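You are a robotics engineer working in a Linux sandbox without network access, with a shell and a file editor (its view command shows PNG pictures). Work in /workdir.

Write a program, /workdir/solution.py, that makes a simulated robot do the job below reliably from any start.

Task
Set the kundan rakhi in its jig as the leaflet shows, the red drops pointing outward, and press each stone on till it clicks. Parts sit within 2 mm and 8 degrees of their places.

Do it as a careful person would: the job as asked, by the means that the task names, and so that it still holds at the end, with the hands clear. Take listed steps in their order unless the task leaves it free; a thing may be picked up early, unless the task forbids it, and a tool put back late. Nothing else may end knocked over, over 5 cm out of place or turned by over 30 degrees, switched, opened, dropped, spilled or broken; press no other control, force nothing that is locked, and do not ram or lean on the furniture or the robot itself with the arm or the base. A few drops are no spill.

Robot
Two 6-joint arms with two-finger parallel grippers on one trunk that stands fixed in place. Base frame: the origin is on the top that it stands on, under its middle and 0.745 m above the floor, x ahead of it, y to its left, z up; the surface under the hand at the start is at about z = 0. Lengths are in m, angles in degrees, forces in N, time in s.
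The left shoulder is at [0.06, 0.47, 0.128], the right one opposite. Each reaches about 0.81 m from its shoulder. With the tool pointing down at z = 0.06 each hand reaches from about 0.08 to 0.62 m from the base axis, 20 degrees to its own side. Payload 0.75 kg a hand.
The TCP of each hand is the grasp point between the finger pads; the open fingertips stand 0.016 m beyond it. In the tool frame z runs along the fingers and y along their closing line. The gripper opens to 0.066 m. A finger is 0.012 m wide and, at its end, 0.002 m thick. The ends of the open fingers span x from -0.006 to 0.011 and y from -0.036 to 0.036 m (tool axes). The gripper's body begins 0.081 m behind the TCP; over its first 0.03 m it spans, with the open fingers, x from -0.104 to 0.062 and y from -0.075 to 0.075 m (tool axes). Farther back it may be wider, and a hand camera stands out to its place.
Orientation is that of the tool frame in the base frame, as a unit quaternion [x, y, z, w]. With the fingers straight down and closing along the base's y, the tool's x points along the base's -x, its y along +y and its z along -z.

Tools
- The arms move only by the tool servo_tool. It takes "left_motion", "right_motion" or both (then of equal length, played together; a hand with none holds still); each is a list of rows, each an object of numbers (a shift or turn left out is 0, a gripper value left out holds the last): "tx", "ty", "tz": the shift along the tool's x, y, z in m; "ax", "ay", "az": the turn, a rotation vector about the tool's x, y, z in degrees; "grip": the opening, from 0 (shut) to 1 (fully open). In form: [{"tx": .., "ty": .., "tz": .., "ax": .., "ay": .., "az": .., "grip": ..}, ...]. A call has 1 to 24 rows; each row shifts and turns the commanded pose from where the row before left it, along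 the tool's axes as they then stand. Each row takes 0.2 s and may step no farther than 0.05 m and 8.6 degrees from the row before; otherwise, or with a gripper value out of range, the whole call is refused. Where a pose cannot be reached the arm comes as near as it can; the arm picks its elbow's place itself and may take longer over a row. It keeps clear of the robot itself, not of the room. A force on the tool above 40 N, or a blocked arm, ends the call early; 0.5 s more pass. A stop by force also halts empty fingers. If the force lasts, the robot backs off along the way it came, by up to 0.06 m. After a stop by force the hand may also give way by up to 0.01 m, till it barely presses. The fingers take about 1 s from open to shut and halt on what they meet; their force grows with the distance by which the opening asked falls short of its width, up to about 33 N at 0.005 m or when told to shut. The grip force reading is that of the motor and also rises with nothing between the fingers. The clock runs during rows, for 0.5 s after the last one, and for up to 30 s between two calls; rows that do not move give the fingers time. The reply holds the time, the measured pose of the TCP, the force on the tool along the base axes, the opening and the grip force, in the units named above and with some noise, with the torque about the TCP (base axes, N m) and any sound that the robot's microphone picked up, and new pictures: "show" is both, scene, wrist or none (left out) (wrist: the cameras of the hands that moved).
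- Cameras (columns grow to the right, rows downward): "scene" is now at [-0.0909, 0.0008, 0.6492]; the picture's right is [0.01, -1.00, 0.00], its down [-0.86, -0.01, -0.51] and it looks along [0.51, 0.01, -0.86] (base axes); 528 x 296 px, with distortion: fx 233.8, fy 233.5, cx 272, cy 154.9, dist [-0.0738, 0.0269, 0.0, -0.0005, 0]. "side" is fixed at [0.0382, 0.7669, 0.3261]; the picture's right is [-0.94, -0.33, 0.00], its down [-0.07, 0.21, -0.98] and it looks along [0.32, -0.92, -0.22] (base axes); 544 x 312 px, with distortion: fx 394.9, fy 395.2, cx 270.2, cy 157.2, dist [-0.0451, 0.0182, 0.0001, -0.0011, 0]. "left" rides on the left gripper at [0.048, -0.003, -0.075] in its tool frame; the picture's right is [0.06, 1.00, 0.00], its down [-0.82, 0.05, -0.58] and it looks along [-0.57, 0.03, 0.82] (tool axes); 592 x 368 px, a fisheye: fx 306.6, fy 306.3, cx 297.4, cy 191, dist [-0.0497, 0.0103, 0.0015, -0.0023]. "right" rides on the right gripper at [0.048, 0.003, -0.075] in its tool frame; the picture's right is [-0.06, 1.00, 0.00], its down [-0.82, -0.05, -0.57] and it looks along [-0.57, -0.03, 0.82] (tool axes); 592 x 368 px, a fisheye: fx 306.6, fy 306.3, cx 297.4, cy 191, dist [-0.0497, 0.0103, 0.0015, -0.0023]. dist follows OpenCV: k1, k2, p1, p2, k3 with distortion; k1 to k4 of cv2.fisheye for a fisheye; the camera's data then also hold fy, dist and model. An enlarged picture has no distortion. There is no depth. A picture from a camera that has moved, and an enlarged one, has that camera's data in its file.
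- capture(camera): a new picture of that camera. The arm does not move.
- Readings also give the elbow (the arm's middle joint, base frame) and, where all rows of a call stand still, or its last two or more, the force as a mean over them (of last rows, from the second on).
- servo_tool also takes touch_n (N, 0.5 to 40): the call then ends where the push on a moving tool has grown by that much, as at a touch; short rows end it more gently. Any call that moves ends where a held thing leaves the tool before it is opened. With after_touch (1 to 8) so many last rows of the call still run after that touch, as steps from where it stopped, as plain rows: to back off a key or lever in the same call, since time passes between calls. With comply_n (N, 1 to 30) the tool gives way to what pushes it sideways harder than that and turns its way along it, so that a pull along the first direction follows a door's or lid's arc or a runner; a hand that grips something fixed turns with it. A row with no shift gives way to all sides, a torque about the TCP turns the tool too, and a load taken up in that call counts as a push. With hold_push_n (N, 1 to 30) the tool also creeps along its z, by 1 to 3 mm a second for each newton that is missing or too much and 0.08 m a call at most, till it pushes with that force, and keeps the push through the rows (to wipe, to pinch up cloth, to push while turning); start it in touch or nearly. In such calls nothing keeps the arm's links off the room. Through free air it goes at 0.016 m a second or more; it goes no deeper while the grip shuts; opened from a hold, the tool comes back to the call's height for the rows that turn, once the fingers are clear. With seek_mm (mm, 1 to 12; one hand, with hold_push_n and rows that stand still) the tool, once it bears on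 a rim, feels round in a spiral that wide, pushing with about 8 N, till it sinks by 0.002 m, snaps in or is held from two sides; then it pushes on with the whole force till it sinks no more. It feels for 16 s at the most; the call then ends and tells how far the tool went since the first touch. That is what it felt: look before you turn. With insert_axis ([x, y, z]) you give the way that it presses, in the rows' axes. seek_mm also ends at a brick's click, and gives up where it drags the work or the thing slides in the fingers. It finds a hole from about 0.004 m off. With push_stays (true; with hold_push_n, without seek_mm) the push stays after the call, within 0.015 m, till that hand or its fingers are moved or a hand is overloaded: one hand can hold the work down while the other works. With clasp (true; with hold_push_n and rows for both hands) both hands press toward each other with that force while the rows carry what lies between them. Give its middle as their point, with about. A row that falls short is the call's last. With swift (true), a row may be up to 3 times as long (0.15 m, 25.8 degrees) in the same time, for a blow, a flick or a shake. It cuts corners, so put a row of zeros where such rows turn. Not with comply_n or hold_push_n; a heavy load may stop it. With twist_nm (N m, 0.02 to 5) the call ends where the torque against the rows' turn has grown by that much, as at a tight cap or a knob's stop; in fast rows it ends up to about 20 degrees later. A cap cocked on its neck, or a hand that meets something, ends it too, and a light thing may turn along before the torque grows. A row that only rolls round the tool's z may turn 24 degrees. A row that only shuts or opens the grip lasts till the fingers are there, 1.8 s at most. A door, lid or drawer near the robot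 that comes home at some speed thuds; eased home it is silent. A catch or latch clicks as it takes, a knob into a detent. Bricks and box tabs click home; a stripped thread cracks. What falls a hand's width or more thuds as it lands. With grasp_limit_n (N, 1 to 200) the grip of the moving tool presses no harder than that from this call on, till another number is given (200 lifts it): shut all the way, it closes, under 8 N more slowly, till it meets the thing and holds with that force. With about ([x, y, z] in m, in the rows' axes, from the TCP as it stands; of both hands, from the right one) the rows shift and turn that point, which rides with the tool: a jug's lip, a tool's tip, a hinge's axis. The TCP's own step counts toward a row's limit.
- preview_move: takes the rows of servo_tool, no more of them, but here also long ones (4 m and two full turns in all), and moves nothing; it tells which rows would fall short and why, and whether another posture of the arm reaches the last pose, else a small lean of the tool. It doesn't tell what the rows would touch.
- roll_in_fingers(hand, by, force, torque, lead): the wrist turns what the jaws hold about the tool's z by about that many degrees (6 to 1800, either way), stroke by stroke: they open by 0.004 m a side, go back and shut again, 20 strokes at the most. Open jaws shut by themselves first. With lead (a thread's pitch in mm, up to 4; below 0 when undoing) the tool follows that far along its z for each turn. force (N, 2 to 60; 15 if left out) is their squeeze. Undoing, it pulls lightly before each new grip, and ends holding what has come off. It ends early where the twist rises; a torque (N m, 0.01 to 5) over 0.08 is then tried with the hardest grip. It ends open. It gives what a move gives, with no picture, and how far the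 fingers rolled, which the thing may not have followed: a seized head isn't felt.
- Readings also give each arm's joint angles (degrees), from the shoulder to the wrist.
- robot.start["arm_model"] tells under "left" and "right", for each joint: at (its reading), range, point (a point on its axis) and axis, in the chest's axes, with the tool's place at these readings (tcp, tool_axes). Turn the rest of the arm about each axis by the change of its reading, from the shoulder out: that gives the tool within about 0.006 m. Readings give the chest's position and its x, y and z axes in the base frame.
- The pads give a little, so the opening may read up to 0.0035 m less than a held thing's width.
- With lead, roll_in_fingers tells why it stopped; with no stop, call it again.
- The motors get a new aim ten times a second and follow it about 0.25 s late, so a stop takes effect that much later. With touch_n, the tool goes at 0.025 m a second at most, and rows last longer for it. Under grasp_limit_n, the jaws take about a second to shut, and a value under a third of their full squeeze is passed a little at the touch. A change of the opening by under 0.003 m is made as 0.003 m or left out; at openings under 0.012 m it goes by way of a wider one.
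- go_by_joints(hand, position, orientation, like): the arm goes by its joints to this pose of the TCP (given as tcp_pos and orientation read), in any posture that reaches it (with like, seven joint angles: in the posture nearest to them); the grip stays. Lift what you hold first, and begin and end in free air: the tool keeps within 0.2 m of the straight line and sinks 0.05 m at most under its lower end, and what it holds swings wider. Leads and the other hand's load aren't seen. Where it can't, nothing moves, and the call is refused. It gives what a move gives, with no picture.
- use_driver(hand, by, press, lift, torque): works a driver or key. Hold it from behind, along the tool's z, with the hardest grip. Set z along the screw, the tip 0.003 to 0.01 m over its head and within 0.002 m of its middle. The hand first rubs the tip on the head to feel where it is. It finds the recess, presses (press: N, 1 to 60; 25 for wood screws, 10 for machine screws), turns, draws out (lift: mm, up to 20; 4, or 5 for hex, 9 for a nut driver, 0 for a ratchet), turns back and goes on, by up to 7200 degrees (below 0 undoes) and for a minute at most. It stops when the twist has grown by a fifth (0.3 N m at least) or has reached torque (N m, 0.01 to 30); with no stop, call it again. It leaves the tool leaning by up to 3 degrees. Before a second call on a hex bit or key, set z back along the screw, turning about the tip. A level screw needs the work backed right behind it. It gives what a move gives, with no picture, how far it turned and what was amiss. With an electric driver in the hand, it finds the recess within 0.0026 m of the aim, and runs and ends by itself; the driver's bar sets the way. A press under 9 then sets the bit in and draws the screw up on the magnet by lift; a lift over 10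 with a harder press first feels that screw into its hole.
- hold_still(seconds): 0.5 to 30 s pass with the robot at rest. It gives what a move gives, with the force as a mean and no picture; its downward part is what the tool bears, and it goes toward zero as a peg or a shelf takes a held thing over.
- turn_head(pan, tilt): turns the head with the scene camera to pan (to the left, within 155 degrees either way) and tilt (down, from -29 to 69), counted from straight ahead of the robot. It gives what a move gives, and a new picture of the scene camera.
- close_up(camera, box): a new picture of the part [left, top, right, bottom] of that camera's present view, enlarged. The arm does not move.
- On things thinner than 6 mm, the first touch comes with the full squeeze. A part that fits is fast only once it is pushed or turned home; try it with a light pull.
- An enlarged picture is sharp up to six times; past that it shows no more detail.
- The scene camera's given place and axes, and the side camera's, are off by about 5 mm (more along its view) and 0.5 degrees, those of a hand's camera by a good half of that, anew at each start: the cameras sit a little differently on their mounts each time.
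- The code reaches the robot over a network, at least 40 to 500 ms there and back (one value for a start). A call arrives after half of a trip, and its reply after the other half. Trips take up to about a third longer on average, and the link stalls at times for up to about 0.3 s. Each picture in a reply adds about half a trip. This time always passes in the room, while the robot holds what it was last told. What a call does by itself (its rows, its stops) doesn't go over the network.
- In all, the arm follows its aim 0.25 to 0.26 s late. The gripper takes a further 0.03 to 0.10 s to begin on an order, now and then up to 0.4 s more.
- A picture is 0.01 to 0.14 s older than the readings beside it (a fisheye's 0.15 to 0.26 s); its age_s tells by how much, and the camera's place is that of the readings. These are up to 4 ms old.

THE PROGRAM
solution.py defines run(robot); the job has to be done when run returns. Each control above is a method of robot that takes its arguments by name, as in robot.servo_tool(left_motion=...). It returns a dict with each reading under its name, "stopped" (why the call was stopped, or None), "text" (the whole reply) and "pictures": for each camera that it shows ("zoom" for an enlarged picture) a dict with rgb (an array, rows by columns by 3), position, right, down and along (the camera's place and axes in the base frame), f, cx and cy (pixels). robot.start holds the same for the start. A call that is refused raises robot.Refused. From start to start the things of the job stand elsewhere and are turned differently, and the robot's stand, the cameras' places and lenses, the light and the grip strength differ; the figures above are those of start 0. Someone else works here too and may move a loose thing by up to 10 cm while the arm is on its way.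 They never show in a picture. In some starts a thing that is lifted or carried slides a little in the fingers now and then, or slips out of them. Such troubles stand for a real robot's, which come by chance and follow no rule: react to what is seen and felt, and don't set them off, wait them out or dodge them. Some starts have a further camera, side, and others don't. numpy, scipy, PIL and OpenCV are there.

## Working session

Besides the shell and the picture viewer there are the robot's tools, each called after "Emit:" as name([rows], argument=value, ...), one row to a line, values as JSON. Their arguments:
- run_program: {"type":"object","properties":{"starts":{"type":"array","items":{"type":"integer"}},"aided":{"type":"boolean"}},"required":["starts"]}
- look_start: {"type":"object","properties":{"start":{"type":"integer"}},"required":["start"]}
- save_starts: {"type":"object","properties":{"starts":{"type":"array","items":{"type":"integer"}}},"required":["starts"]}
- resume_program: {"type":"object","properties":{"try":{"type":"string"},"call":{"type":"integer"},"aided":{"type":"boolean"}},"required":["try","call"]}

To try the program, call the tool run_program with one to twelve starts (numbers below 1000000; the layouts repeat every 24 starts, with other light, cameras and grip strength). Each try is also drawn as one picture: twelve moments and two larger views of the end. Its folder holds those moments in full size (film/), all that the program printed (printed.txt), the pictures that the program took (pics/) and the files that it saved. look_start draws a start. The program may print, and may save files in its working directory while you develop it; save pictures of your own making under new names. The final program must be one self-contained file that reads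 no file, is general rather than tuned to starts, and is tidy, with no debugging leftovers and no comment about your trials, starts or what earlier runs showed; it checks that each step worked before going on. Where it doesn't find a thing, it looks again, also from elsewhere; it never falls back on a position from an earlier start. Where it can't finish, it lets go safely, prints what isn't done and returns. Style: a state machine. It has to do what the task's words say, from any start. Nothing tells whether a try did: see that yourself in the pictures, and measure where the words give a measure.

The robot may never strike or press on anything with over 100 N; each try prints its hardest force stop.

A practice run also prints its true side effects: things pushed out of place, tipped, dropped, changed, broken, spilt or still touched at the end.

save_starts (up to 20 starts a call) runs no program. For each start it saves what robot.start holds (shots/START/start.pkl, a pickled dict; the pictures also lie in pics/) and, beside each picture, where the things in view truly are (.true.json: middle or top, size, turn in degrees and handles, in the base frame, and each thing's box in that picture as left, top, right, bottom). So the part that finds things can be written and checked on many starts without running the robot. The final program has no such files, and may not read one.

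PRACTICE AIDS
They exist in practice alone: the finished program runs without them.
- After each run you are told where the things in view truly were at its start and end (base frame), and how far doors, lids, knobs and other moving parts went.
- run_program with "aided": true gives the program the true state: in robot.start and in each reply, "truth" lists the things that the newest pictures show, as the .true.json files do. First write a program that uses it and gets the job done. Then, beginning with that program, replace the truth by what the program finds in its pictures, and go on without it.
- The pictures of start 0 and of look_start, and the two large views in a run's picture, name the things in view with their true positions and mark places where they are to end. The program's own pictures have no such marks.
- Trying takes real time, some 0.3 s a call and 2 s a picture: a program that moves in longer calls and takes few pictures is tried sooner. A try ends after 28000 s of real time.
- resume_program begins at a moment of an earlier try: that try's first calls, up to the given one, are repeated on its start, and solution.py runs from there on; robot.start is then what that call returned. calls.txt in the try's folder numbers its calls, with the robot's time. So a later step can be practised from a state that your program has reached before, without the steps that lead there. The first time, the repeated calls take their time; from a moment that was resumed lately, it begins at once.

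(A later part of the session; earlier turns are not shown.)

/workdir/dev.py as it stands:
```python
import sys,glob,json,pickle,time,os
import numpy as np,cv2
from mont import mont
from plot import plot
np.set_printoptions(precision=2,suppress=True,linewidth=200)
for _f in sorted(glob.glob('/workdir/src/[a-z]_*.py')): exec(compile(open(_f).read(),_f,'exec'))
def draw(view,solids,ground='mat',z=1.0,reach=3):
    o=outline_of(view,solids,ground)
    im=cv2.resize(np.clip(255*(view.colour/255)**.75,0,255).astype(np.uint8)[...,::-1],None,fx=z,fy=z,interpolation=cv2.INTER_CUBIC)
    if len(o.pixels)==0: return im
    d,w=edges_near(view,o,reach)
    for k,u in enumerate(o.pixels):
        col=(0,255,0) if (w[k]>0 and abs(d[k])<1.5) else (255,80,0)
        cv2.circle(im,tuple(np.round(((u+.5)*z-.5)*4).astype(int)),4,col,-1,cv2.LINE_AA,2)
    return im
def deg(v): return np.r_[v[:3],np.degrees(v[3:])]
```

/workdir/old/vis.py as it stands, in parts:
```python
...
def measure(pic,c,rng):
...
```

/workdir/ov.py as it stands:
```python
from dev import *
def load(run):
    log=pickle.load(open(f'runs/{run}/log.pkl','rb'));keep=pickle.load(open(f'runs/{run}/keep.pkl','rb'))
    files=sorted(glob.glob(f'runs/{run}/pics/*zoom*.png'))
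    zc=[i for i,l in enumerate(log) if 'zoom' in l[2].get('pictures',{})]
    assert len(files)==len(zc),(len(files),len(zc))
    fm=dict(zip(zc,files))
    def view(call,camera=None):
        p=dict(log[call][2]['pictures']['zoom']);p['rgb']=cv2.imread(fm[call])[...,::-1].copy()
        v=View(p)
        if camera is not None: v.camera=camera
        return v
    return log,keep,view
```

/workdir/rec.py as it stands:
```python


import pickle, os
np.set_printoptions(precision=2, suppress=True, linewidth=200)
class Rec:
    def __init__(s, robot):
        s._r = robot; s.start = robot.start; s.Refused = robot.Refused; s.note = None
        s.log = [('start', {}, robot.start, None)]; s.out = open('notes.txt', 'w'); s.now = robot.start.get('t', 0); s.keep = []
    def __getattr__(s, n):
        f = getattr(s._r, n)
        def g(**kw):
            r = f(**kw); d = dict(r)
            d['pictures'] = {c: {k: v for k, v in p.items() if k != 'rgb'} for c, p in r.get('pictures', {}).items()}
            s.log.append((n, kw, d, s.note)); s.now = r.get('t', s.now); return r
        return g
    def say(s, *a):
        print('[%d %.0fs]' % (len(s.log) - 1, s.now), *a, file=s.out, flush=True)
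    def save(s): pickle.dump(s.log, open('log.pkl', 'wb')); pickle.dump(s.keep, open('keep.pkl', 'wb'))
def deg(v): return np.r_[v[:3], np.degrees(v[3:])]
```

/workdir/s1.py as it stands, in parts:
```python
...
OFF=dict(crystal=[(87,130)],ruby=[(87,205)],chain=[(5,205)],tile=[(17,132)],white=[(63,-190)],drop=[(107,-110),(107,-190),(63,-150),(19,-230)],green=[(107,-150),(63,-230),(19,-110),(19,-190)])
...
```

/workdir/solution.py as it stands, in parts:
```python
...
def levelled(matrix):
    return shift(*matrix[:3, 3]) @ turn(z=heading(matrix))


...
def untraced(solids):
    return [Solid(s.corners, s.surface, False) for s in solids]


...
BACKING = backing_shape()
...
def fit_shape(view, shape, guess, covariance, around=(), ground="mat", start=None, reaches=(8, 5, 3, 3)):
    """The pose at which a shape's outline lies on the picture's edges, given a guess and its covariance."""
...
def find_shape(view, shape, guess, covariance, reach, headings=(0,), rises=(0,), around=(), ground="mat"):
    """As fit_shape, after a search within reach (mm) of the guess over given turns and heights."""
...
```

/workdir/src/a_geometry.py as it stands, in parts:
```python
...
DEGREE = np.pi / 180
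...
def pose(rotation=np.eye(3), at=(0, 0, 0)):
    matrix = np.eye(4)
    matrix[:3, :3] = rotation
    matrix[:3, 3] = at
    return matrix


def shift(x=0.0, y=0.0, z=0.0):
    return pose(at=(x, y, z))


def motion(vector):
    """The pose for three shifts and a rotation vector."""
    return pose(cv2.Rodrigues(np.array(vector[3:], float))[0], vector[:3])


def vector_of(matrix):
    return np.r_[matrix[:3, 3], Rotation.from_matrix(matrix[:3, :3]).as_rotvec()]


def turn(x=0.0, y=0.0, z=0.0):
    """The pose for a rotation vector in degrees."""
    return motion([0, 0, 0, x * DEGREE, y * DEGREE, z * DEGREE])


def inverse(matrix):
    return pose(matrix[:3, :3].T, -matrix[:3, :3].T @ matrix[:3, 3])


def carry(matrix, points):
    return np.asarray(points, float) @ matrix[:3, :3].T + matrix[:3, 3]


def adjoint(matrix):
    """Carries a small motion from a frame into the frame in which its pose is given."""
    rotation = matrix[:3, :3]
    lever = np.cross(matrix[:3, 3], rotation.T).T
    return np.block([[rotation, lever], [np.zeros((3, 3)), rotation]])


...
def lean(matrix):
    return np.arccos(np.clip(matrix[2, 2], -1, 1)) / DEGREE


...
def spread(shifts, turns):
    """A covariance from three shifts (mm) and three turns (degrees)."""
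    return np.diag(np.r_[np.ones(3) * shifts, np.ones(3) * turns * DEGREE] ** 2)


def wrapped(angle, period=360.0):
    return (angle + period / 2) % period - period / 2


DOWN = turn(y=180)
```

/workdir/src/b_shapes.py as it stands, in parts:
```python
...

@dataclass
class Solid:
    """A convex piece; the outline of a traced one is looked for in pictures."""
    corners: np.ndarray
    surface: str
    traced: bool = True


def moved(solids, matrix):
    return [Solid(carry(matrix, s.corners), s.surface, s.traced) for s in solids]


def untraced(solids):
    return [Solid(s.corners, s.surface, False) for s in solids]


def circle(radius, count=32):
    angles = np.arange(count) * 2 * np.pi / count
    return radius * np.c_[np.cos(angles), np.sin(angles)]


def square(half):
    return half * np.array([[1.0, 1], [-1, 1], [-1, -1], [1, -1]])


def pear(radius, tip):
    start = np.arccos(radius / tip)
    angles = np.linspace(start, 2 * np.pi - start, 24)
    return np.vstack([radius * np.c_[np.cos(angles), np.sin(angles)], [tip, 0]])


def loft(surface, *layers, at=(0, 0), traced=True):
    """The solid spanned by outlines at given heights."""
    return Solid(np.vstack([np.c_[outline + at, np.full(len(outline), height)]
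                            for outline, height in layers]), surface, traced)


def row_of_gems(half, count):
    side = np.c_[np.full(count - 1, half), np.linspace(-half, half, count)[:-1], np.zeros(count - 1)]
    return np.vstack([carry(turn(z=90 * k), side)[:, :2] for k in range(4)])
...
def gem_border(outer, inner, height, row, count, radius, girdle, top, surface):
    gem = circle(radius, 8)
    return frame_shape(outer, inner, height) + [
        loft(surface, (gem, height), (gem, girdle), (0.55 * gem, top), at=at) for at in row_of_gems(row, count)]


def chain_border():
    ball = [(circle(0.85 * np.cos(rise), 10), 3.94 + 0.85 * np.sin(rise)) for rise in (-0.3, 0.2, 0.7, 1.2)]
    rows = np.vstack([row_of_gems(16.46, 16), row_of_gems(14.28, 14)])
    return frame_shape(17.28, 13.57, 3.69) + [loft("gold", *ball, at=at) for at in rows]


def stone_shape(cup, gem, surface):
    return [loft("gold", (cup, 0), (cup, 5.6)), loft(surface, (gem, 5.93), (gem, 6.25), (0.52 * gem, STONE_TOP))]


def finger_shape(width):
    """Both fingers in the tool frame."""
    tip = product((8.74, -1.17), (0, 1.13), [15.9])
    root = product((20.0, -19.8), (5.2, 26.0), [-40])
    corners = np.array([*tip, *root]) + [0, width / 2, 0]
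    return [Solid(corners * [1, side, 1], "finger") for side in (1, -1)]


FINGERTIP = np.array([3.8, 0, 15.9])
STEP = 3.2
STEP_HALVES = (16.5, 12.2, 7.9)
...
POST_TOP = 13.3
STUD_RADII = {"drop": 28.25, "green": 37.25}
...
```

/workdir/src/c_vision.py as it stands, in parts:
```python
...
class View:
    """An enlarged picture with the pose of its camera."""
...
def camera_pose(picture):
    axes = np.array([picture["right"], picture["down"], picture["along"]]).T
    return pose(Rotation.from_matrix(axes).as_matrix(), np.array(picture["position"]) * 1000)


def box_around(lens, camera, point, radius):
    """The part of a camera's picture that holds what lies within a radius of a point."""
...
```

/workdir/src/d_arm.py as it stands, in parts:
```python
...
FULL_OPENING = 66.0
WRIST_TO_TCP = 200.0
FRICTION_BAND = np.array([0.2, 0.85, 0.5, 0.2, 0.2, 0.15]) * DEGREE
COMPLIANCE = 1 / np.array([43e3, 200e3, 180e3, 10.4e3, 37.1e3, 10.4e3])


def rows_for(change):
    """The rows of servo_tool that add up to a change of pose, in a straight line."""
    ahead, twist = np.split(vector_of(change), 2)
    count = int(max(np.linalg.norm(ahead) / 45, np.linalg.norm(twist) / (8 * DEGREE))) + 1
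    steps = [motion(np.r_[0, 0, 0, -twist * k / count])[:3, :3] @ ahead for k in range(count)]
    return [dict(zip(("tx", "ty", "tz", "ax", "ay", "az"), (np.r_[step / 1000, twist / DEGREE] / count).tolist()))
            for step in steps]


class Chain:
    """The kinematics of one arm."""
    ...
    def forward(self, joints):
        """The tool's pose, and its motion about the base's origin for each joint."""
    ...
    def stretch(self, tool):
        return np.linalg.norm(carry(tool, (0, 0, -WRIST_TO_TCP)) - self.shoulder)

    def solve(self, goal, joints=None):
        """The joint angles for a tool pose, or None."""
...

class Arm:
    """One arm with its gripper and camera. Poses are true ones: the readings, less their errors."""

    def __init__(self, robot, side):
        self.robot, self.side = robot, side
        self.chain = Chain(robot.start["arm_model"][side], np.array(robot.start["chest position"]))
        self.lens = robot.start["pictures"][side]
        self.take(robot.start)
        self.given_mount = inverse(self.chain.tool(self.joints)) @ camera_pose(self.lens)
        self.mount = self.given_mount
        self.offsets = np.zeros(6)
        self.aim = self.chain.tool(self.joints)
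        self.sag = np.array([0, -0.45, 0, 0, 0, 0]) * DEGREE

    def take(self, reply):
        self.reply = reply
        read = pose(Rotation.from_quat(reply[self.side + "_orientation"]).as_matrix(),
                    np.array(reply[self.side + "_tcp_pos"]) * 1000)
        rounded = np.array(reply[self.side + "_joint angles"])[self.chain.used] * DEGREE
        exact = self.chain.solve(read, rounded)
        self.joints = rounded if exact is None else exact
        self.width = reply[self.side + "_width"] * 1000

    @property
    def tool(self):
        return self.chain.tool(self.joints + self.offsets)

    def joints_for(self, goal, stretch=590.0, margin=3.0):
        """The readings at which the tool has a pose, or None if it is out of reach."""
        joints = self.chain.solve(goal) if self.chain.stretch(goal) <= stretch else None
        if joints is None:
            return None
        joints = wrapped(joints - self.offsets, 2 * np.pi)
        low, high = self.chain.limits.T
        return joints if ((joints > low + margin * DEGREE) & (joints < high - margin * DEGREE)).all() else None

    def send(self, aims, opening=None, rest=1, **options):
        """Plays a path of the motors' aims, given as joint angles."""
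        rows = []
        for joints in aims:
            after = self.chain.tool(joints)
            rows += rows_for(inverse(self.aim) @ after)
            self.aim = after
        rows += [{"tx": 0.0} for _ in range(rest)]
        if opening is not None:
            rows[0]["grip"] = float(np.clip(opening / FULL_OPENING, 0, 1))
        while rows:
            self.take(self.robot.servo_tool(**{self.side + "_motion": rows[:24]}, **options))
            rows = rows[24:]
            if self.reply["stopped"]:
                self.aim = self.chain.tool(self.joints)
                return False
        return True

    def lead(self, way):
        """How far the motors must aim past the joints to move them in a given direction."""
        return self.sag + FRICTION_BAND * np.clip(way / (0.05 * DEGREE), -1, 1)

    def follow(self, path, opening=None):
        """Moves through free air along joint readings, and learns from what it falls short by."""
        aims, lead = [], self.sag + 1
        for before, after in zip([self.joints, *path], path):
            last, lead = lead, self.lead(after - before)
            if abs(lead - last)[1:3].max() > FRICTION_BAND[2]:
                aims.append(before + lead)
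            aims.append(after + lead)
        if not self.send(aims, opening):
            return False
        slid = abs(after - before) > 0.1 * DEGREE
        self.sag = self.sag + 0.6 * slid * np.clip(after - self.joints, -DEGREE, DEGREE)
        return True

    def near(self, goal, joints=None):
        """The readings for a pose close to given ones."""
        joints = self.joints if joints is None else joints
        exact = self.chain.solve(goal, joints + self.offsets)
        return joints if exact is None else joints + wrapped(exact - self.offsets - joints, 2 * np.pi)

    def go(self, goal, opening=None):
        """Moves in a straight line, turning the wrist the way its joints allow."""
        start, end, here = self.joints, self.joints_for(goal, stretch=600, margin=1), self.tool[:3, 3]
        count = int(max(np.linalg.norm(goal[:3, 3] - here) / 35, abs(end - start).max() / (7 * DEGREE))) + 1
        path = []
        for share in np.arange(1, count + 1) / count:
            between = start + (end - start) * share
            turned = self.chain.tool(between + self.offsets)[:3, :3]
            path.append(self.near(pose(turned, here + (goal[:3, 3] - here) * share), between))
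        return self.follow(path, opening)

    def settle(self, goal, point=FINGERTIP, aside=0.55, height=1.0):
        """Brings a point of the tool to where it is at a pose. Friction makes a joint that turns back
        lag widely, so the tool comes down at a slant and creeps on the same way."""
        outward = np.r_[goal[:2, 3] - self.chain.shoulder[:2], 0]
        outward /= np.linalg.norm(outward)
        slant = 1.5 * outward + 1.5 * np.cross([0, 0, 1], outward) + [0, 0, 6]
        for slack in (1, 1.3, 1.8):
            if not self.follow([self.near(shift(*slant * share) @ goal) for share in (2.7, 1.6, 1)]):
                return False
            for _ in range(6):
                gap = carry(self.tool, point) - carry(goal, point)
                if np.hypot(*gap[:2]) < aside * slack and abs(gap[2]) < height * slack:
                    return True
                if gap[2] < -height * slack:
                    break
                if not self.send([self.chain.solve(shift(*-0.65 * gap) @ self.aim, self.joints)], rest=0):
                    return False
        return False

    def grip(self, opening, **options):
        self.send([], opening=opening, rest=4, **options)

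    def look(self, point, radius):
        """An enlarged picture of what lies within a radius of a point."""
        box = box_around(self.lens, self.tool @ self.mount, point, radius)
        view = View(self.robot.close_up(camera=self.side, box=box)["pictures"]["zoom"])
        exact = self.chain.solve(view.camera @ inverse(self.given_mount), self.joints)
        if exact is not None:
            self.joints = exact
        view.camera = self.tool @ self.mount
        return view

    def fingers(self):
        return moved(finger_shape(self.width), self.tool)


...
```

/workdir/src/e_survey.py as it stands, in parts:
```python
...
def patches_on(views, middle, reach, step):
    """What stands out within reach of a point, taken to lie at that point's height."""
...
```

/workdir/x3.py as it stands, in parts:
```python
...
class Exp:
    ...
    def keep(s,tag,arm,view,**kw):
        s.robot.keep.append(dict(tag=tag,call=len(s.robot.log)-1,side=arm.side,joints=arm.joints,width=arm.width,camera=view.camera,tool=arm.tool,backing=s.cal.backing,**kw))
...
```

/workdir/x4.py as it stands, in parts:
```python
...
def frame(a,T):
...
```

```bash
cd /workdir && cp -r src old/src_ctx3 && python3 - <<'EOF'
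s=open('src/d_arm.py').read()
head=s[:s.index('class Arm:')]
head=head.replace('''def rows_for(change):''','''class Setback(Exception):
    """A step did not go as it should."""


def rows_for(change):''')
head=head.replace("WRIST_TO_TCP = 200.0\n","WRIST_TO_TCP = 200.0\nLONGEST_STRETCH = 600.0\n")
body='''class Arm:
    """One arm with its gripper and camera. Poses are true ones: the readings, less their errors."""

    def __init__(self, robot, side):
        self.robot, self.side = robot, side
        self.chain = Chain(robot.start["arm_model"][side], np.array(robot.start["chest position"]))
        self.lens = robot.start["pictures"][side]
        self.take(robot.start)
        self.given_mount = inverse(self.chain.tool(self.joints)) @ camera_pose(self.lens)
        self.mount = self.given_mount
        self.offsets = np.zeros(6)
        self.aim = self.chain.tool(self.joints)
        self.sag = np.array([0, -0.45, 0, 0, 0, 0]) * DEGREE
        self.clicked = False

    def take(self, reply):
        read = pose(Rotation.from_quat(reply[self.side + "_orientation"]).as_matrix(),
                    np.array(reply[self.side + "_tcp_pos"]) * 1000)
        rounded = np.array(reply[self.side + "_joint angles"])[self.chain.used] * DEGREE
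        exact = self.chain.solve(read, rounded)
        self.joints = rounded if exact is None else exact
        self.width = reply[self.side + "_width"] * 1000
        self.push = reply[self.side + "_wrist_force"][2]

    @property
    def tool(self):
        return self.chain.tool(self.joints + self.offsets)

    def fingers(self):
        return moved(finger_shape(self.width), self.tool)

    def joints_for(self, goal, stretch=591.0, margin=8.0):
        """The readings at which the tool has a pose, or None if it is out of reach."""
        joints = self.chain.solve(goal) if self.chain.stretch(goal) <= stretch else None
        if joints is None:
            return None
        joints = wrapped(joints - self.offsets, 2 * np.pi)
        low, high = self.chain.limits.T
        return joints if ((joints > low + margin * DEGREE) & (joints < high - margin * DEGREE)).all() else None

    def near(self, goal, joints=None):
        """The readings for a pose close to given ones."""
        joints = self.joints if joints is None else joints
        exact = self.chain.solve(goal, joints + self.offsets)
        if exact is None:
            raise Setback("out of reach")
        return joints + wrapped(exact - self.offsets - joints, 2 * np.pi)

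    def outward(self, goal):
        way = np.r_[goal[:2, 3] - self.chain.shoulder[:2], 0]
        return way / np.linalg.norm(way)

    def drawn_in(self, goal):
        """A pose, shifted toward the shoulder if it is too far."""
        return shift(*-1.1 * max(self.chain.stretch(goal) - LONGEST_STRETCH, 0) * self.outward(goal)) @ goal

    def send(self, aims, opening=None, rest=1):
        """Plays a path of the motors' aims, given as joint angles."""
        rows = []
        for joints in aims:
            after = self.chain.tool(joints)
            rows += rows_for(inverse(self.aim) @ after)
            self.aim = after
        rows += [{"tx": 0.0} for _ in range(rest)]
        if opening is not None:
            rows[0]["grip"] = float(np.clip(opening / FULL_OPENING, 0, 1))
        for first in range(0, len(rows), 24):
            reply = self.robot.servo_tool(**{self.side + "_motion": rows[first:first + 24]})
            self.take(reply)
            self.clicked |= any(sound in str(reply.get("heard")) for sound in ("snap", "click"))
            if reply.get("heard"): self.robot.say("  heard", reply["heard"])  #D
            if reply["stopped"]:
                self.aim = self.chain.tool(self.joints)
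                raise Setback(reply["stopped"])

    def grip(self, opening):
        self.send([], opening, rest=4)

    def follow(self, path, opening=None):
        """Moves through free air along joint readings, aiming past each joint's friction and sag."""
        aims, lead = [], self.sag + 1
        for before, after in zip([self.joints, *path], path):
            last, lead = lead, self.sag + FRICTION_BAND * np.clip((after - before) / (0.05 * DEGREE), -1, 1)
            if abs(lead - last)[1:3].max() > FRICTION_BAND[2]:
                aims.append(before + lead)
            aims.append(after + lead)
        self.send(aims, opening)
        slid = abs(after - before) > 0.1 * DEGREE
        self.sag = np.clip(self.sag + 0.6 * slid * np.clip(after - self.joints, -DEGREE, DEGREE),
                           -2 * DEGREE, 2 * DEGREE)

    def go(self, *goals, opening=None):
        """Moves in straight lines, turning the wrist the way its joints allow."""
        path = [self.joints]
        for goal in map(self.drawn_in, goals):
            start, end = path[-1], self.joints_for(goal, LONGEST_STRETCH + 2, margin=0)
            if end is None:
                raise Setback("out of reach")
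            here = self.chain.tool(start + self.offsets)[:3, 3]
            count = int(max(np.linalg.norm(goal[:3, 3] - here) / 35, abs(end - start).max() / (7 * DEGREE))) + 1
            for share in np.arange(1, count + 1) / count:
                between = start + (end - start) * share
                turned = self.chain.tool(between + self.offsets)[:3, :3]
                path.append(self.near(self.drawn_in(pose(turned, here + (goal[:3, 3] - here) * share)), between))
        self.follow(path[1:], opening)

    def settle(self, goal, point=FINGERTIP, aside=0.55, height=1.0):
        """Brings a point of the tool to where it is at a pose. Friction makes a joint that turns back
        lag widely, so the tool comes down at a slant and creeps on the same way."""
        slant = carry(turn(z=45), 2.1 * self.outward(goal)) + [0, 0, 6]
        for slack in (1, 1.3, 1.8, 2.2):
            self.follow([self.near(self.drawn_in(shift(*slant * share) @ goal)) for share in (2.7, 1.6, 1)])
            for _ in range(6):
                gap = carry(self.tool, point) - carry(goal, point)
                if np.hypot(*gap[:2]) < aside * slack and abs(gap[2]) < height * slack:
                    self.robot.say("  settled", slack, _, gap, deg(vector_of(inverse(goal) @ self.tool))[3:])  #D
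                    return
                aim = self.chain.solve(shift(*-0.65 * gap) @ self.aim, self.joints)
                if gap[2] < -height * slack or aim is None:
                    break
                self.send([aim], rest=0)
        raise Setback("the hand does not get to its place")

    def bearing_down(self, goal, point):
        """A function that sinks the tool to a pose and pushes down at a point of it with a given force."""
        joints = self.near(goal)
        aim = self.chain.solve(self.aim, self.joints)
        lead = self.sag if aim is None else wrapped(aim - self.joints, 2 * np.pi)
        tool, motions = self.chain.forward(joints + self.offsets)
        down = np.array([0, 0, -1.0])
        give = COMPLIANCE * (motions.T @ np.r_[down, np.cross(carry(tool, point), down)])
        return lambda force: self.send([joints + lead + give * force])

    def look(self, point, radius):
        """An enlarged picture of what lies within a radius of a point."""
        box = box_around(self.lens, self.tool @ self.mount, point, radius)
        view = View(self.robot.close_up(camera=self.side, box=box)["pictures"]["zoom"])
        exact = self.chain.solve(view.camera @ inverse(self.given_mount), self.joints)
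        if exact is not None:
            self.joints = exact
        view.camera = self.tool @ self.mount
        return view


class Calibration:
    """Finds an arm's zero errors, its camera's mount and the backing's place from all sightings."""

    SIGMAS = np.r_[10, 10, 10, 1e-5, 1e-5, 1.0, [3 * DEGREE] * 6, [4] * 3, [0.35 * DEGREE] * 3]

    def __init__(self, arm, backing):
        self.arm, self.backing, self.first = arm, backing, backing
        self.sightings = []

    def add(self, view, fit, of_fingers=False):
        slack = spread(0.1, 0.3) if of_fingers else spread(0.2, 0.15)
        weight = fit.information @ np.linalg.inv(np.eye(6) + slack @ fit.information)
        self.sightings.append((None if of_fingers else self.arm.joints, inverse(view.camera) @ fit.pose, weight))
        for _ in range(3):
            self.improve()

    def improve(self):
        arm = self.arm
        state = np.r_[vector_of(inverse(self.first) @ self.backing), arm.offsets,
                      vector_of(inverse(arm.given_mount) @ arm.mount)]
        normal, gradient = np.diag(self.SIGMAS ** -2), state / self.SIGMAS ** 2
        for joints, seen, weight in self.sightings:
            jacobian = np.zeros((6, 18))
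            jacobian[:, 12:] = adjoint(inverse(seen))
            if joints is None:
                miss = vector_of(arm.mount @ seen)
            else:
                tool, motions = arm.chain.forward(joints + arm.offsets)
                miss = vector_of(inverse(self.backing) @ tool @ arm.mount @ seen)
                jacobian[:, :12] = np.c_[-np.eye(6), adjoint(inverse(self.backing)) @ motions]
            trust = weight / (1 + miss @ weight @ miss / 50)
            normal += jacobian.T @ trust @ jacobian
            gradient += jacobian.T @ trust @ miss
        step = -np.linalg.solve(normal, gradient)
        self.backing = self.backing @ motion(step[:6])
        arm.offsets = arm.offsets + step[6:12]
        arm.mount = arm.mount @ motion(step[12:])
'''
open('src/d_arm.py','w').write(head+body)

s=open('src/b_shapes.py').read()
i=s.index('@dataclass\nclass Kind:')
s=s[:i]+'''@dataclass
class Kind:
    """A kind of part. Its frame lies in its underside, on the axis of its hole."""
    name: str
    shape: list
    surface: str
    half: float
    period: float
    hover: float
    tips: tuple

    @property
    def is_stone(self):
        return self.name.endswith("stone")


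CRYSTAL = Kind("crystal border", gem_border(22.13, 17.88, 2.96, 20.02, 11, 1.7, 3.66, 5.27, "white"),
               "white", half=22.1, period=90, hover=5.5, tips=(0, 0, 1.0))
CHAIN = Kind("ball chain border", chain_border(), "gold", half=17.3, period=90, hover=5.5, tips=(0, 0, 1.2))
RUBY = Kind("ruby border", gem_border(12.98, 9.18, 3.14, 11.13, 7, 1.83, 3.46, 4.96, "red"),
            "red", half=13.0, period=90, hover=5.5, tips=(0, 0, 1.0))
TILE = Kind("centre tile", gem_border(8.65, 2.88, 4.04, 7.21, 8, 0.71, 4.37, 4.87, "red"),
            "gold", half=8.6, period=90, hover=8.5, tips=(0, 0, 1.5))
WHITE = Kind("white stone", stone_shape(circle(5.22), circle(4.33, 8), "white"),
             "white", half=5.2, period=45, hover=5.5, tips=(0, 0, 2.2))
DROP = Kind("red drop stone", stone_shape(pear(5.2, 10.42), pear(4.27, 8.41), "red"),
            "red", half=5.2, period=360, hover=6.0, tips=(2, 0, 2.0))
GREEN = Kind("green stone", stone_shape(circle(5.22), circle(4.33, 8), "green"),
             "green", half=5.2, period=45, hover=6.0, tips=(0, 0, 2.0))

# The leaflet: each part with its place on the backing.
LEAFLET = [
    *((kind, shift(z=level * STEP) @ turn(z=45)) for level, kind in enumerate((CRYSTAL, CHAIN, RUBY, TILE))),
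    (WHITE, shift(z=POST_TOP)),
    *((DROP, turn(z=angle) @ shift(STUD_RADII["drop"])) for angle in (45, -45, 135, -135)),
    *((GREEN, turn(z=angle) @ shift(STUD_RADII["green"])) for angle in (0, 90, -90, 180)),
]
KINDS = dict(crystal=CRYSTAL, chain=CHAIN, ruby=RUBY, tile=TILE, white=WHITE, drop=DROP, green=GREEN)  #D
'''
open('src/b_shapes.py','w').write(s)
EOF
cat > src/f_plan.py <<'EOF'


# ------------------------------------------------------------------- planning

# Corners of the gripper's body in the tool frame.
BODY = np.array(list(product((-104, 62), (-75, 75), (-81, -111))), float)
LEAFLET_FOOT = 165.0
LEAFLET_SLOPE = np.tan(25 * DEGREE)


def strain(arm, tool, backing):
    """How awkward a pose is for an arm; infinite if it is out of reach or too near the leaflet or the table."""
    body = carry(tool, BODY) - backing[:3, 3]
    if (body[:, 0] > LEAFLET_FOOT + LEAFLET_SLOPE * (body[:, 2] + FELT_HEIGHT)).any() or body[:, 2].min() < 15:
        return np.inf
    joints = arm.joints_for(tool)
    if joints is None:
        return np.inf
    return (max(arm.chain.stretch(tool) - 545, 0) / 16) ** 2 + (joints[5] / (150 * DEGREE)) ** 4


def grasps_of(kind):
    """Poses of the tool on a part, each with its cost, the upright ones first."""
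    for tilt, yaw in product(sorted(range(-32, 33, 4), key=abs), range(0, 360, min(kind.period, 180))):
        tips = shift(*kind.tips) @ shift(z=5 * abs(np.sin(tilt * DEGREE)))
        yield (tilt / 8) ** 2, tips @ turn(z=yaw) @ turn(y=tilt) @ DOWN @ shift(*-FINGERTIP)


def best_seat(arm, kind, seat, grasp, backing):
    """Of a seat's equal turns, the easiest one that keeps the fingers off the borders, and its strain."""
    turns = [seat @ turn(z=angle) for angle in range(0, 360, kind.period)]
    return min(((strain(arm, backing @ turned @ grasp, backing), turned) for turned in turns
                if abs((turned @ grasp)[:2, 1] @ seat[:2, 3]) <= 0.3 * np.hypot(*seat[:2, 3])),
               key=lambda option: option[0], default=(np.inf, seat))


def best_grasp(arm, kind, part, seat, backing):
    """The grasp with which an arm best takes a part and sets it on its seat, and its cost."""
    best = np.inf, None
    for cost, grasp in grasps_of(kind):
        if cost < best[0]:
            cost += strain(arm, part @ grasp, backing)
        if cost < best[0]:
            cost += best_seat(arm, kind, seat, grasp, backing)[0]
        if cost < best[0]:
            best = cost, grasp
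    return best


def facing(arm, point, rotation, distance):
    """The tool's pose at which its camera sees a point from a distance, just clear of the fingertips."""
    ray = FINGERTIP + [8, 0, 0] - arm.mount[:3, 3]
    return shift(*point) @ rotation @ shift(*-arm.mount[:3, 3] - ray * distance / np.linalg.norm(ray))


def varied_views(arm, backing, count):
    """Poses that show the backing with the joints set as differently as can be, the easiest first."""
    options = []
    tilts = [(0, 0), (20, 0), (-20, 0), (0, 20), (0, -25), (15, -20), (-15, -20), (15, 20), (-15, 20), (0, 35)]
    for yaw, tilt, distance in product(range(-173, 180, 30), tilts, (150, 190)):
        tool = facing(arm, backing[:3, 3], turn(z=yaw) @ DOWN @ turn(*tilt), distance)
        tips = carry(tool, FINGERTIP + [[0, 36, 0], [0, -36, 0]])
        cost = strain(arm, tool, backing) if tips[:, 2].min() > backing[2, 3] + 35 else np.inf
        if cost < 6:
            options.append((cost + np.hypot(*tilt) / 10 - distance / 100, arm.joints_for(tool), tool))
    chosen = sorted(options, key=lambda option: option[0])[:1]
    while len(chosen) < min(count, len(options)):
        chosen.append(max(options, key=lambda option: min(
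            np.linalg.norm((option[1] - other[1]) * [1, 1, 1, 1, 1, 0.4]) for other in chosen)))
    return [tool for _, _, tool in chosen[:1] + sorted(chosen[1:], key=lambda option: option[1][5])]
EOF
sed -i 's/^STEP = 3.2$/FELT_HEIGHT = 27.0\nSTEP = 3.2/' src/b_shapes.py
cat > p1.py <<'EOF'
from ov import *
from s1 import OFF
class Rb: pass
r=Rb();r.start=pickle.load(open('shots/0/start.pkl','rb'))
arms=[Arm(r,'left'),Arm(r,'right')];names={id(v):k for k,v in KINDS.items()}
for B in [(298,65),(298,15),(248,-135),(298,-35),(348,-135),(348,15),(348,-35),(298,-85),(298,-135)]:
    Bp=shift(*B,27);t0=time.time();left={k:list(v) for k,v in OFF.items()};out=[]
    for kind,seat in LEAFLET:
        n=names[id(kind)];best=None
        for o in left[n][:1]:
            P=shift(B[0]+o[0],B[1]+o[1],20)
            for a in arms:
                c,g=best_grasp(a,kind,P,seat,Bp)
                if best is None or c<best[0]: best=(c,g,a,o,P)
        c,g,a,o,P=best;left[n].remove(o)
        if g is None: out.append(n+' NONE');continue
        st=best_seat(a,kind,seat,g,Bp)[1]
        out.append('%s %s t%d %d/%d'%(n[:2],a.side[0],round(180-lean(g)),a.chain.stretch(P@g),a.chain.stretch(Bp@st@g)))
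    print(B,' | '.join(out),[len(varied_views(a,Bp,99)) for a in arms],round(time.time()-t0,1))
EOF
python3 p1.py
```

```text
(298, 65) cr l t0 442/487 | ch l t0 335/488 | ru l t0 399/488 | ti l t0 391/489 | wh r t12 430/561 | dr r t16 525/572 | dr r t8 519/579 | dr r t16 464/584 | dr r t4 426/552 | gr r t16 534/585 | gr r t20 371/565 | gr r t4 498/554 | gr r t8 476/572 [99, 60] 3.8
(298, 15) cr l t0 474/529 | ch l t0 367/530 | ru l t0 426/531 | ti l t0 428/532 | wh r t4 424/545 | dr r t8 505/556 | dr r t0 471/542 | dr r t4 457/559 | dr r t0 377/528 | gr r t4 506/560 | gr r t8 384/562 | gr r t0 471/523 | gr r t0 409/539 [99, 99] 3.9
(248, -135) cr r t4 541/390 | ch r t8 559/377 | ru r t16 559/459 | ti r t0 525/407 | wh r t0 313/409 | dr r t0 391/433 | dr r t0 351/394 | dr r t0 334/411 | dr r t0 255/377 | gr r t0 368/422 | gr r t0 296/436 | gr r t0 328/374 | gr r t0 278/386 [40, 99] 3.6
(298, -35) cr l t8 488/545 | ch l t8 381/546 | ru l t8 436/547 | ti l t8 443/547 | wh r t0 406/516 | dr r t0 490/541 | dr r t0 441/501 | dr r t0 432/519 | dr r t0 345/484 | gr r t0 463/529 | gr r t0 383/544 | gr r t0 432/481 | gr r t0 375/494 [87, 99] 3.8
(348, -135) cr r t12 569/502 | ch r t16 568/516 | ru r t28 580/471 | ti r t8 546/433 | wh r t0 398/464 | dr r t0 472/489 | dr r t0 440/455 | dr r t0 416/460 | dr r t0 340/431 | gr r t0 453/483 | gr r t0 385/487 | gr r t0 399/433 | gr r t0 360/436 [14, 99] 3.3
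(348, 15) cr l t0 510/551 | ch l t4 391/540 | ru l t4 454/541 | ti l t4 449/542 | wh r t8 445/553 | dr r t12 527/565 | dr r t0 509/568 | dr r t8 480/576 | dr r t0 412/551 | gr r t12 526/569 | gr r t16 392/559 | gr r t0 500/548 | gr r t4 428/553 [99, 76] 3.4
(348, -35) cr l t12 512/553 | ch l t12 404/553 | ru l t12 460/554 | ti l t12 462/555 | wh r t0 445/541 | dr r t4 516/552 | dr r t0 482/529 | dr r t0 469/542 | dr r t0 383/509 | gr r t4 490/549 | gr r t4 410/555 | gr r t0 464/507 | gr r t0 411/517 [64, 99] 2.9
(298, -85) cr l t16 502/563 | ch l t16 395/563 | ru l t16 450/564 | ti r t8 563/445 | wh r t0 378/474 | dr r t0 459/499 | dr r t0 416/461 | dr r t0 401/476 | dr r t0 318/442 | gr r t0 434/489 | gr r t0 359/501 | gr r t0 395/440 | gr r t0 344/451 [50, 99] 3.5
(298, -135) cr r t8 556/401 | ch r t12 564/388 | ru r t20 573/499 | ti r t0 546/433 | wh r t0 355/434 | dr r t0 430/459 | dr r t0 395/423 | dr r t0 374/433 | dr r t0 296/402 | gr r t0 409/451 | gr r t0 340/460 | gr r t0 362/401 | gr r t0 318/409 [29, 99] 3.5
```

```bash
cd /workdir && python3 - <<'EOF'
s=open('src/f_plan.py').read()
s=s.replace("(max(arm.chain.stretch(tool) - 545, 0) / 16) ** 2","(max(arm.chain.stretch(tool) - 555, 0) / 16) ** 2").replace("(tilt / 8) ** 2","(tilt / 7) ** 2")
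open('src/f_plan.py','w').write(s)
EOF
cat > src/g_job.py <<'EOF'


# -------------------------------------------------------------- state machine

CHART_HEIGHT = 19.0
ON_POST = -7.0
TRAVEL_HEIGHT = 42.0
HEAD_TURNS = ((0, 57), (35, 57), (-35, 57), (0, 40), (0, 69), (70, 57), (-70, 57))
JIG_WIDTH = 100.0
GOOD_SUPPORT = 0.45
MOST_SETBACKS = 8


class Job:
    """Each state is a method that does its step, checks it and returns the next state."""

    def __init__(self, robot):
        self.robot = robot
        self.arms = [Arm(robot, side) for side in ("left", "right")]
        self.arm = None
        self.todo = list(LEAFLET)
        self.built = []
        self.jig = None
        self.patches = []
        self.backings = {}
        self.part = self.grasp = self.held = self.seat = None
        self.setbacks = 0

    def run(self):
        state = self.survey
        while state:
            self.robot.say(state.__name__, self.kind.name if self.todo else "")  #D
            try:
                state = state()
            except (Setback, self.robot.Refused) as setback:
                self.robot.say("SETBACK", setback)  #D
                self.setbacks += 1
                state = self.finish

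    @property
    def kind(self):
        return self.todo[0][0]

    @property
    def backing(self):
        """Where the backing is by the working arm's own measure."""
        return self.backings.get(self.arm, shift(*self.jig[:2], FELT_HEIGHT))

    def rakhi(self):
        return moved(BACKING + self.built, self.backing)

    # Moves and looks that several states share.

    def raised(self, tool):
        lowest = carry(tool, FINGERTIP + [[0, 35, 0], [0, -35, 0]])[:, 2].min()
        return shift(z=max(FELT_HEIGHT + TRAVEL_HEIGHT - lowest, 0)) @ tool

    def travel(self, goal, opening=None):
        self.arm.go(self.raised(self.arm.tool), self.raised(goal), goal, opening=opening)

    def park(self, arm):
        place = shift(*arm.chain.shoulder + [270, 0, 130]) @ DOWN
        if np.linalg.norm(arm.tool[:3, 3] - place[:3, 3]) > 30:
            arm.go(shift(z=max(130 - arm.tool[2, 3], 0)) @ arm.tool, place)

    def sight(self, tag, shape, guess, radius, uncertainty, reach, around=(), **search):
        view = self.arm.look(guess[:3, 3], radius + reach)
        fit = find_shape(view, shape, guess, uncertainty, reach, around=[*self.arm.fingers(), *around], **search)
        self.robot.say("  ", tag, deg(vector_of(inverse(guess) @ fit.pose)), round(fit.support, 2), fit.edges)  #D
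        self.robot.keep.append(dict(tag=tag, call=len(self.robot.log) - 1, side=self.arm.side, camera=view.camera, tool=self.arm.tool, width=self.arm.width, guess=guess, pose=fit.pose, support=fit.support, edges=fit.edges, kind=self.kind.name, backing=self.backing, step=13 - len(self.todo)))  #D
        return view, fit

    def sight_part(self, tag, guess, uncertainty, reach, around=(), **search):
        return self.sight(tag, self.kind.shape, guess, 1.5 * self.kind.half + 3, uncertainty, reach, around, **search)[1]

    def sight_backing(self):
        in_hand = [] if self.held is None else moved(self.kind.shape, self.arm.tool @ self.held)
        _, fit = self.sight("backing", BACKING + untraced(self.built), levelled(self.backing), 50, spread(1.5, (0.4, 0.4, 1)), 5, in_hand)
        if fit.support < GOOD_SUPPORT:
            raise Setback("the backing is not where it was")
        self.backings[self.arm] = fit.pose

    def sight_held(self):
        fit = self.sight_part("held", self.arm.tool @ self.held, spread(1, 2), 3, self.rakhi())
        if fit.support < GOOD_SUPPORT - 0.15:
            raise Setback("the part is not seen in the fingers")
        self.held = inverse(self.arm.tool) @ fit.pose

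    # The states.

    def survey(self):
        """Finds the jig and what lies around it with the head camera."""
        for arm in self.arms:
            self.park(arm)
        for pan, tilt in HEAD_TURNS:
            lens = self.robot.turn_head(pan=pan, tilt=tilt)["pictures"]["scene"]
            whole = self.scene_view([0, 0, *lens["rgb"].shape[1::-1]])
            jig = jig_among(patches_on([whole], (300, 0, CHART_HEIGHT), 600, 3))
            if jig is None:
                continue
            views = [self.scene_view(box_around(lens, camera_pose(lens), jig.middle + [x, y, 0], 115))
                     for x, y in product((-60, 110), (-150, 150))]
            self.patches = patches_on(views, jig.middle, 350, 1)
            self.jig = (jig_among(self.patches) or jig).middle
            self.robot.say("  jig", self.jig, len(self.patches))  #D
            return self.choose
        return self.finish

    def scene_view(self, box):
        return View(self.robot.close_up(camera="scene", box=box)["pictures"]["zoom"])

    def choose(self):
        """Picks the part for the leaflet's next step, and the arm and grasp for it."""
        if not self.todo:
            return self.finish
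        kind, seat = self.todo[0]
        doubts = [patch.doubt(2 * kind.half, kind.surface) for patch in self.patches]
        options = []
        for arm, (index, doubt) in product(self.arms, enumerate(doubts)):
            if doubt < min(doubts) + 3:
                backing = self.backings.get(arm, shift(*self.jig[:2], FELT_HEIGHT))
                part = shift(*(self.patches[index].middle - self.jig)[:2], ON_POST) @ levelled(backing)
                cost, grasp = best_grasp(arm, kind, part, seat, backing)
                options.append((cost + 2 * (arm is not self.arm), index, arm, part, grasp))
        cost, index, arm, self.part, self.grasp = min(options, key=lambda option: option[0])
        self.robot.say("  plan", arm.side, round(cost, 1), round(doubts[index], 1), self.part[:3, 3], "tilt", round(180 - lean(self.grasp)))  #D
        if self.arm not in (None, arm):
            self.park(self.arm)
        self.arm = arm
        if arm not in self.backings:
            return self.calibrate
        del self.patches[index]
        return self.locate

    def calibrate(self):
        """Learns the arm's errors from views of the backing and of its own fingers."""
        arm, shape = self.arm, BACKING + untraced(self.built)
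        calibration = Calibration(arm, self.backing)
        views = varied_views(arm, self.backing, 10)
        for tool in views:
            self.travel(shift(*calibration.backing[:3, 3] - calibration.first[:3, 3]) @ tool, FULL_OPENING)
            if calibration.sightings:
                view, fit = self.sight("cal", shape, calibration.backing, 52, spread(5, 3), 10,
                                       headings=(-2, 0, 2), rises=(-4, 0, 4))
            else:
                view, fit = self.sight("cal0", shape, calibration.backing, 50, spread(15, 6), 30,
                                       headings=range(-42, 43, 6), rises=range(-18, 19, 6))
                fit = fit_shape(view, shape, fit.pose, spread(15, 6), arm.fingers(), reaches=(14, 8, 5, 3, 3))
                self.robot.say("   refit", round(fit.support, 2), fit.edges)  #D
            if fit.support > GOOD_SUPPORT:
                calibration.add(view, fit)
        if len(calibration.sightings) < 5:
            raise Setback("the backing is not seen")
        self.backings[arm] = calibration.backing
        ray = FINGERTIP - arm.mount[:3, 3]
        tool = shift(*self.backing[:3, 3]) @ pose(views[0][:3, :3]) @ shift(*-FINGERTIP - 0.55 * ray)
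        self.travel(tool)
        for opening in (45, 30):
            arm.grip(opening)
            view, fit = self.sight_fingers()
            if fit.support > GOOD_SUPPORT:
                calibration.add(view, fit, of_fingers=True)
        self.backings[arm] = calibration.backing
        self.robot.say("  offsets", np.degrees(arm.offsets), "mount", deg(vector_of(inverse(arm.given_mount) @ arm.mount)), "B", deg(vector_of(self.backing)))  #D
        return self.choose

    def sight_fingers(self):
        arm = self.arm
        view = arm.look(carry(arm.tool, FINGERTIP), 32)
        fit = find_shape(view, finger_shape(arm.width), arm.tool, spread(4, 0.4), 10, rises=(-6, -3, 0, 3, 6), around=self.rakhi())
        self.robot.say("   fingers", deg(vector_of(inverse(arm.tool) @ fit.pose)), round(fit.support, 2), fit.edges)  #D
        self.robot.keep.append(dict(tag="fingers", call=len(self.robot.log) - 1, side=self.arm.side, camera=view.camera, tool=self.arm.tool, width=self.arm.width, pose=fit.pose, support=fit.support, edges=fit.edges, kind=self.kind.name, backing=self.backing, step=13 - len(self.todo)))  #D
        return view, fit

    def locate(self):
        """Finds the part with the hand camera."""
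        kind = self.kind
        self.travel(shift(z=35) @ self.part @ self.grasp, 2 * kind.half + 14)
        step = 15 if kind.is_stone else 6
        fit = self.sight_part("locate", self.part, spread(8, (0.5, 0.5, 10)), 15, headings=range(0, kind.period, step), rises=(0, -10))
        if fit.support < GOOD_SUPPORT:
            raise Setback("the part is not there")
        self.part = levelled(fit.pose)
        _, self.grasp = best_grasp(self.arm, kind, self.part, self.todo[0][1], self.backing)
        return self.take

    def take(self):
        """Grips the part and lifts it."""
        arm, kind = self.arm, self.kind
        goal = shift(z=14) @ self.part @ self.grasp
        if np.linalg.norm(vector_of(inverse(arm.tool) @ goal)[3:]) > 15 * DEGREE:
            self.travel(goal)
        else:
            arm.go(goal)
        fit = self.sight_part("near", self.part, spread(2, (0.5, 0.5, 3)), 3)
        if fit.support < GOOD_SUPPORT:
            raise Setback("the part is not there")
        self.part = levelled(fit.pose)
        arm.settle(self.part @ self.grasp, aside=0.8, height=0.45)
        self.sight_part("between", self.part, spread(2, (0.5, 0.5, 3)), 3)  #D
        arm.grip(0)
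        self.robot.say("   width", round(arm.width - 2 * kind.half, 1))  #D
        if abs(arm.width + 1.2 - 2 * kind.half) > 2:
            raise Setback("the fingers did not close on the part")
        self.held = inverse(self.grasp)
        return self.bring

    def bring(self):
        """Carries the part to just over its seat."""
        arm, kind = self.arm, self.kind
        _, self.seat = best_seat(arm, kind, self.todo[0][1], inverse(self.held), self.backing)

        def over_seat(height):
            return shift(z=height) @ self.backing @ self.seat @ inverse(self.held)

        arm.go(shift(z=12) @ arm.tool)
        self.travel(over_seat(kind.hover + 9))
        self.sight_held()
        self.sight_backing()
        arm.settle(over_seat(kind.hover), self.held[:3, 3], aside=0.45)
        self.sight_held()  #D
        self.sight_backing()  #D
        self.robot.say("   hover", self.off_seat())  #D
        return self.press if kind.is_stone else self.lower

    def off_seat(self):  #D
        return deg(vector_of(inverse(self.backing @ self.seat) @ self.arm.tool @ self.held))  #D

    def lower(self):
        """Lowers a border or the tile over its step."""
        arm = self.arm
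        seat = self.backing @ self.seat
        push = arm.bearing_down(shift(z=1.4) @ seat @ inverse(self.held), self.held[:3, 3])
        for force in (0, 1, 2, 3, 5, 7):
            push(force)
            self.robot.say("   push", force, self.off_seat(), arm.push)  #D
            if (arm.tool @ self.held)[2, 3] < seat[2, 3] + 2:
                break
        return self.release

    def press(self):
        """Presses a stone on its stud till it clicks."""
        arm = self.arm
        seat = self.backing @ self.seat
        push = arm.bearing_down(seat @ inverse(self.held), self.held[:3, 3])
        arm.clicked = False
        for force in range(0, 31, 3):
            push(force)
            self.robot.say("   push", force, self.off_seat(), arm.push)  #D
            if arm.clicked or arm.push > 30:
                break
        push(0)
        self.robot.say("   relaxed", self.off_seat(), arm.push)  #D
        return self.release

    def release(self):
        arm = self.arm
        arm.grip(2 * self.kind.half + 3.6)
        self.held = None
        arm.go(shift(z=20) @ arm.tool)
        arm.grip(min(2 * self.kind.half + 25, FULL_OPENING))
        return self.inspect

    def inspect(self):
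        """Checks that the part sits in its place."""
        self.sight_backing()
        seat = self.backing @ self.seat
        fit = self.sight_part("SEATED", seat, spread(2, (2, 2, 5)), 4, self.rakhi())
        self.built += moved(self.kind.shape, self.seat)
        self.todo.pop(0)
        return self.choose

    def finish(self):
        """Takes the hands clear and tells what is not done."""
        for arm in self.arms:
            self.park(arm)
        if self.todo:
            print("Not done:", ", ".join(kind.name for kind, _ in self.todo))


def jig_among(patches):
    jig = min(patches, key=lambda patch: patch.doubt(JIG_WIDTH, "red"), default=None)
    return jig if jig and jig.doubt(JIG_WIDTH, "red") < 5 else None


def run(robot):
    robot = Rec(robot)  #D
    try: Job(robot).run()  #D
    finally: robot.save()  #D
    return  #D
    Job(robot).run()
EOF
cat > build.sh <<'EOF'
cd /workdir
if [ "$1" = final ]; then cat src/[a-z]_*.py | grep -v '#D$' > solution.py; else cat src/[a-z]_*.py rec.py > solution.py; fi
python3 -m py_compile solution.py && wc -l solution.py
EOF
sh build.sh
```

```text
1157 solution.py
```

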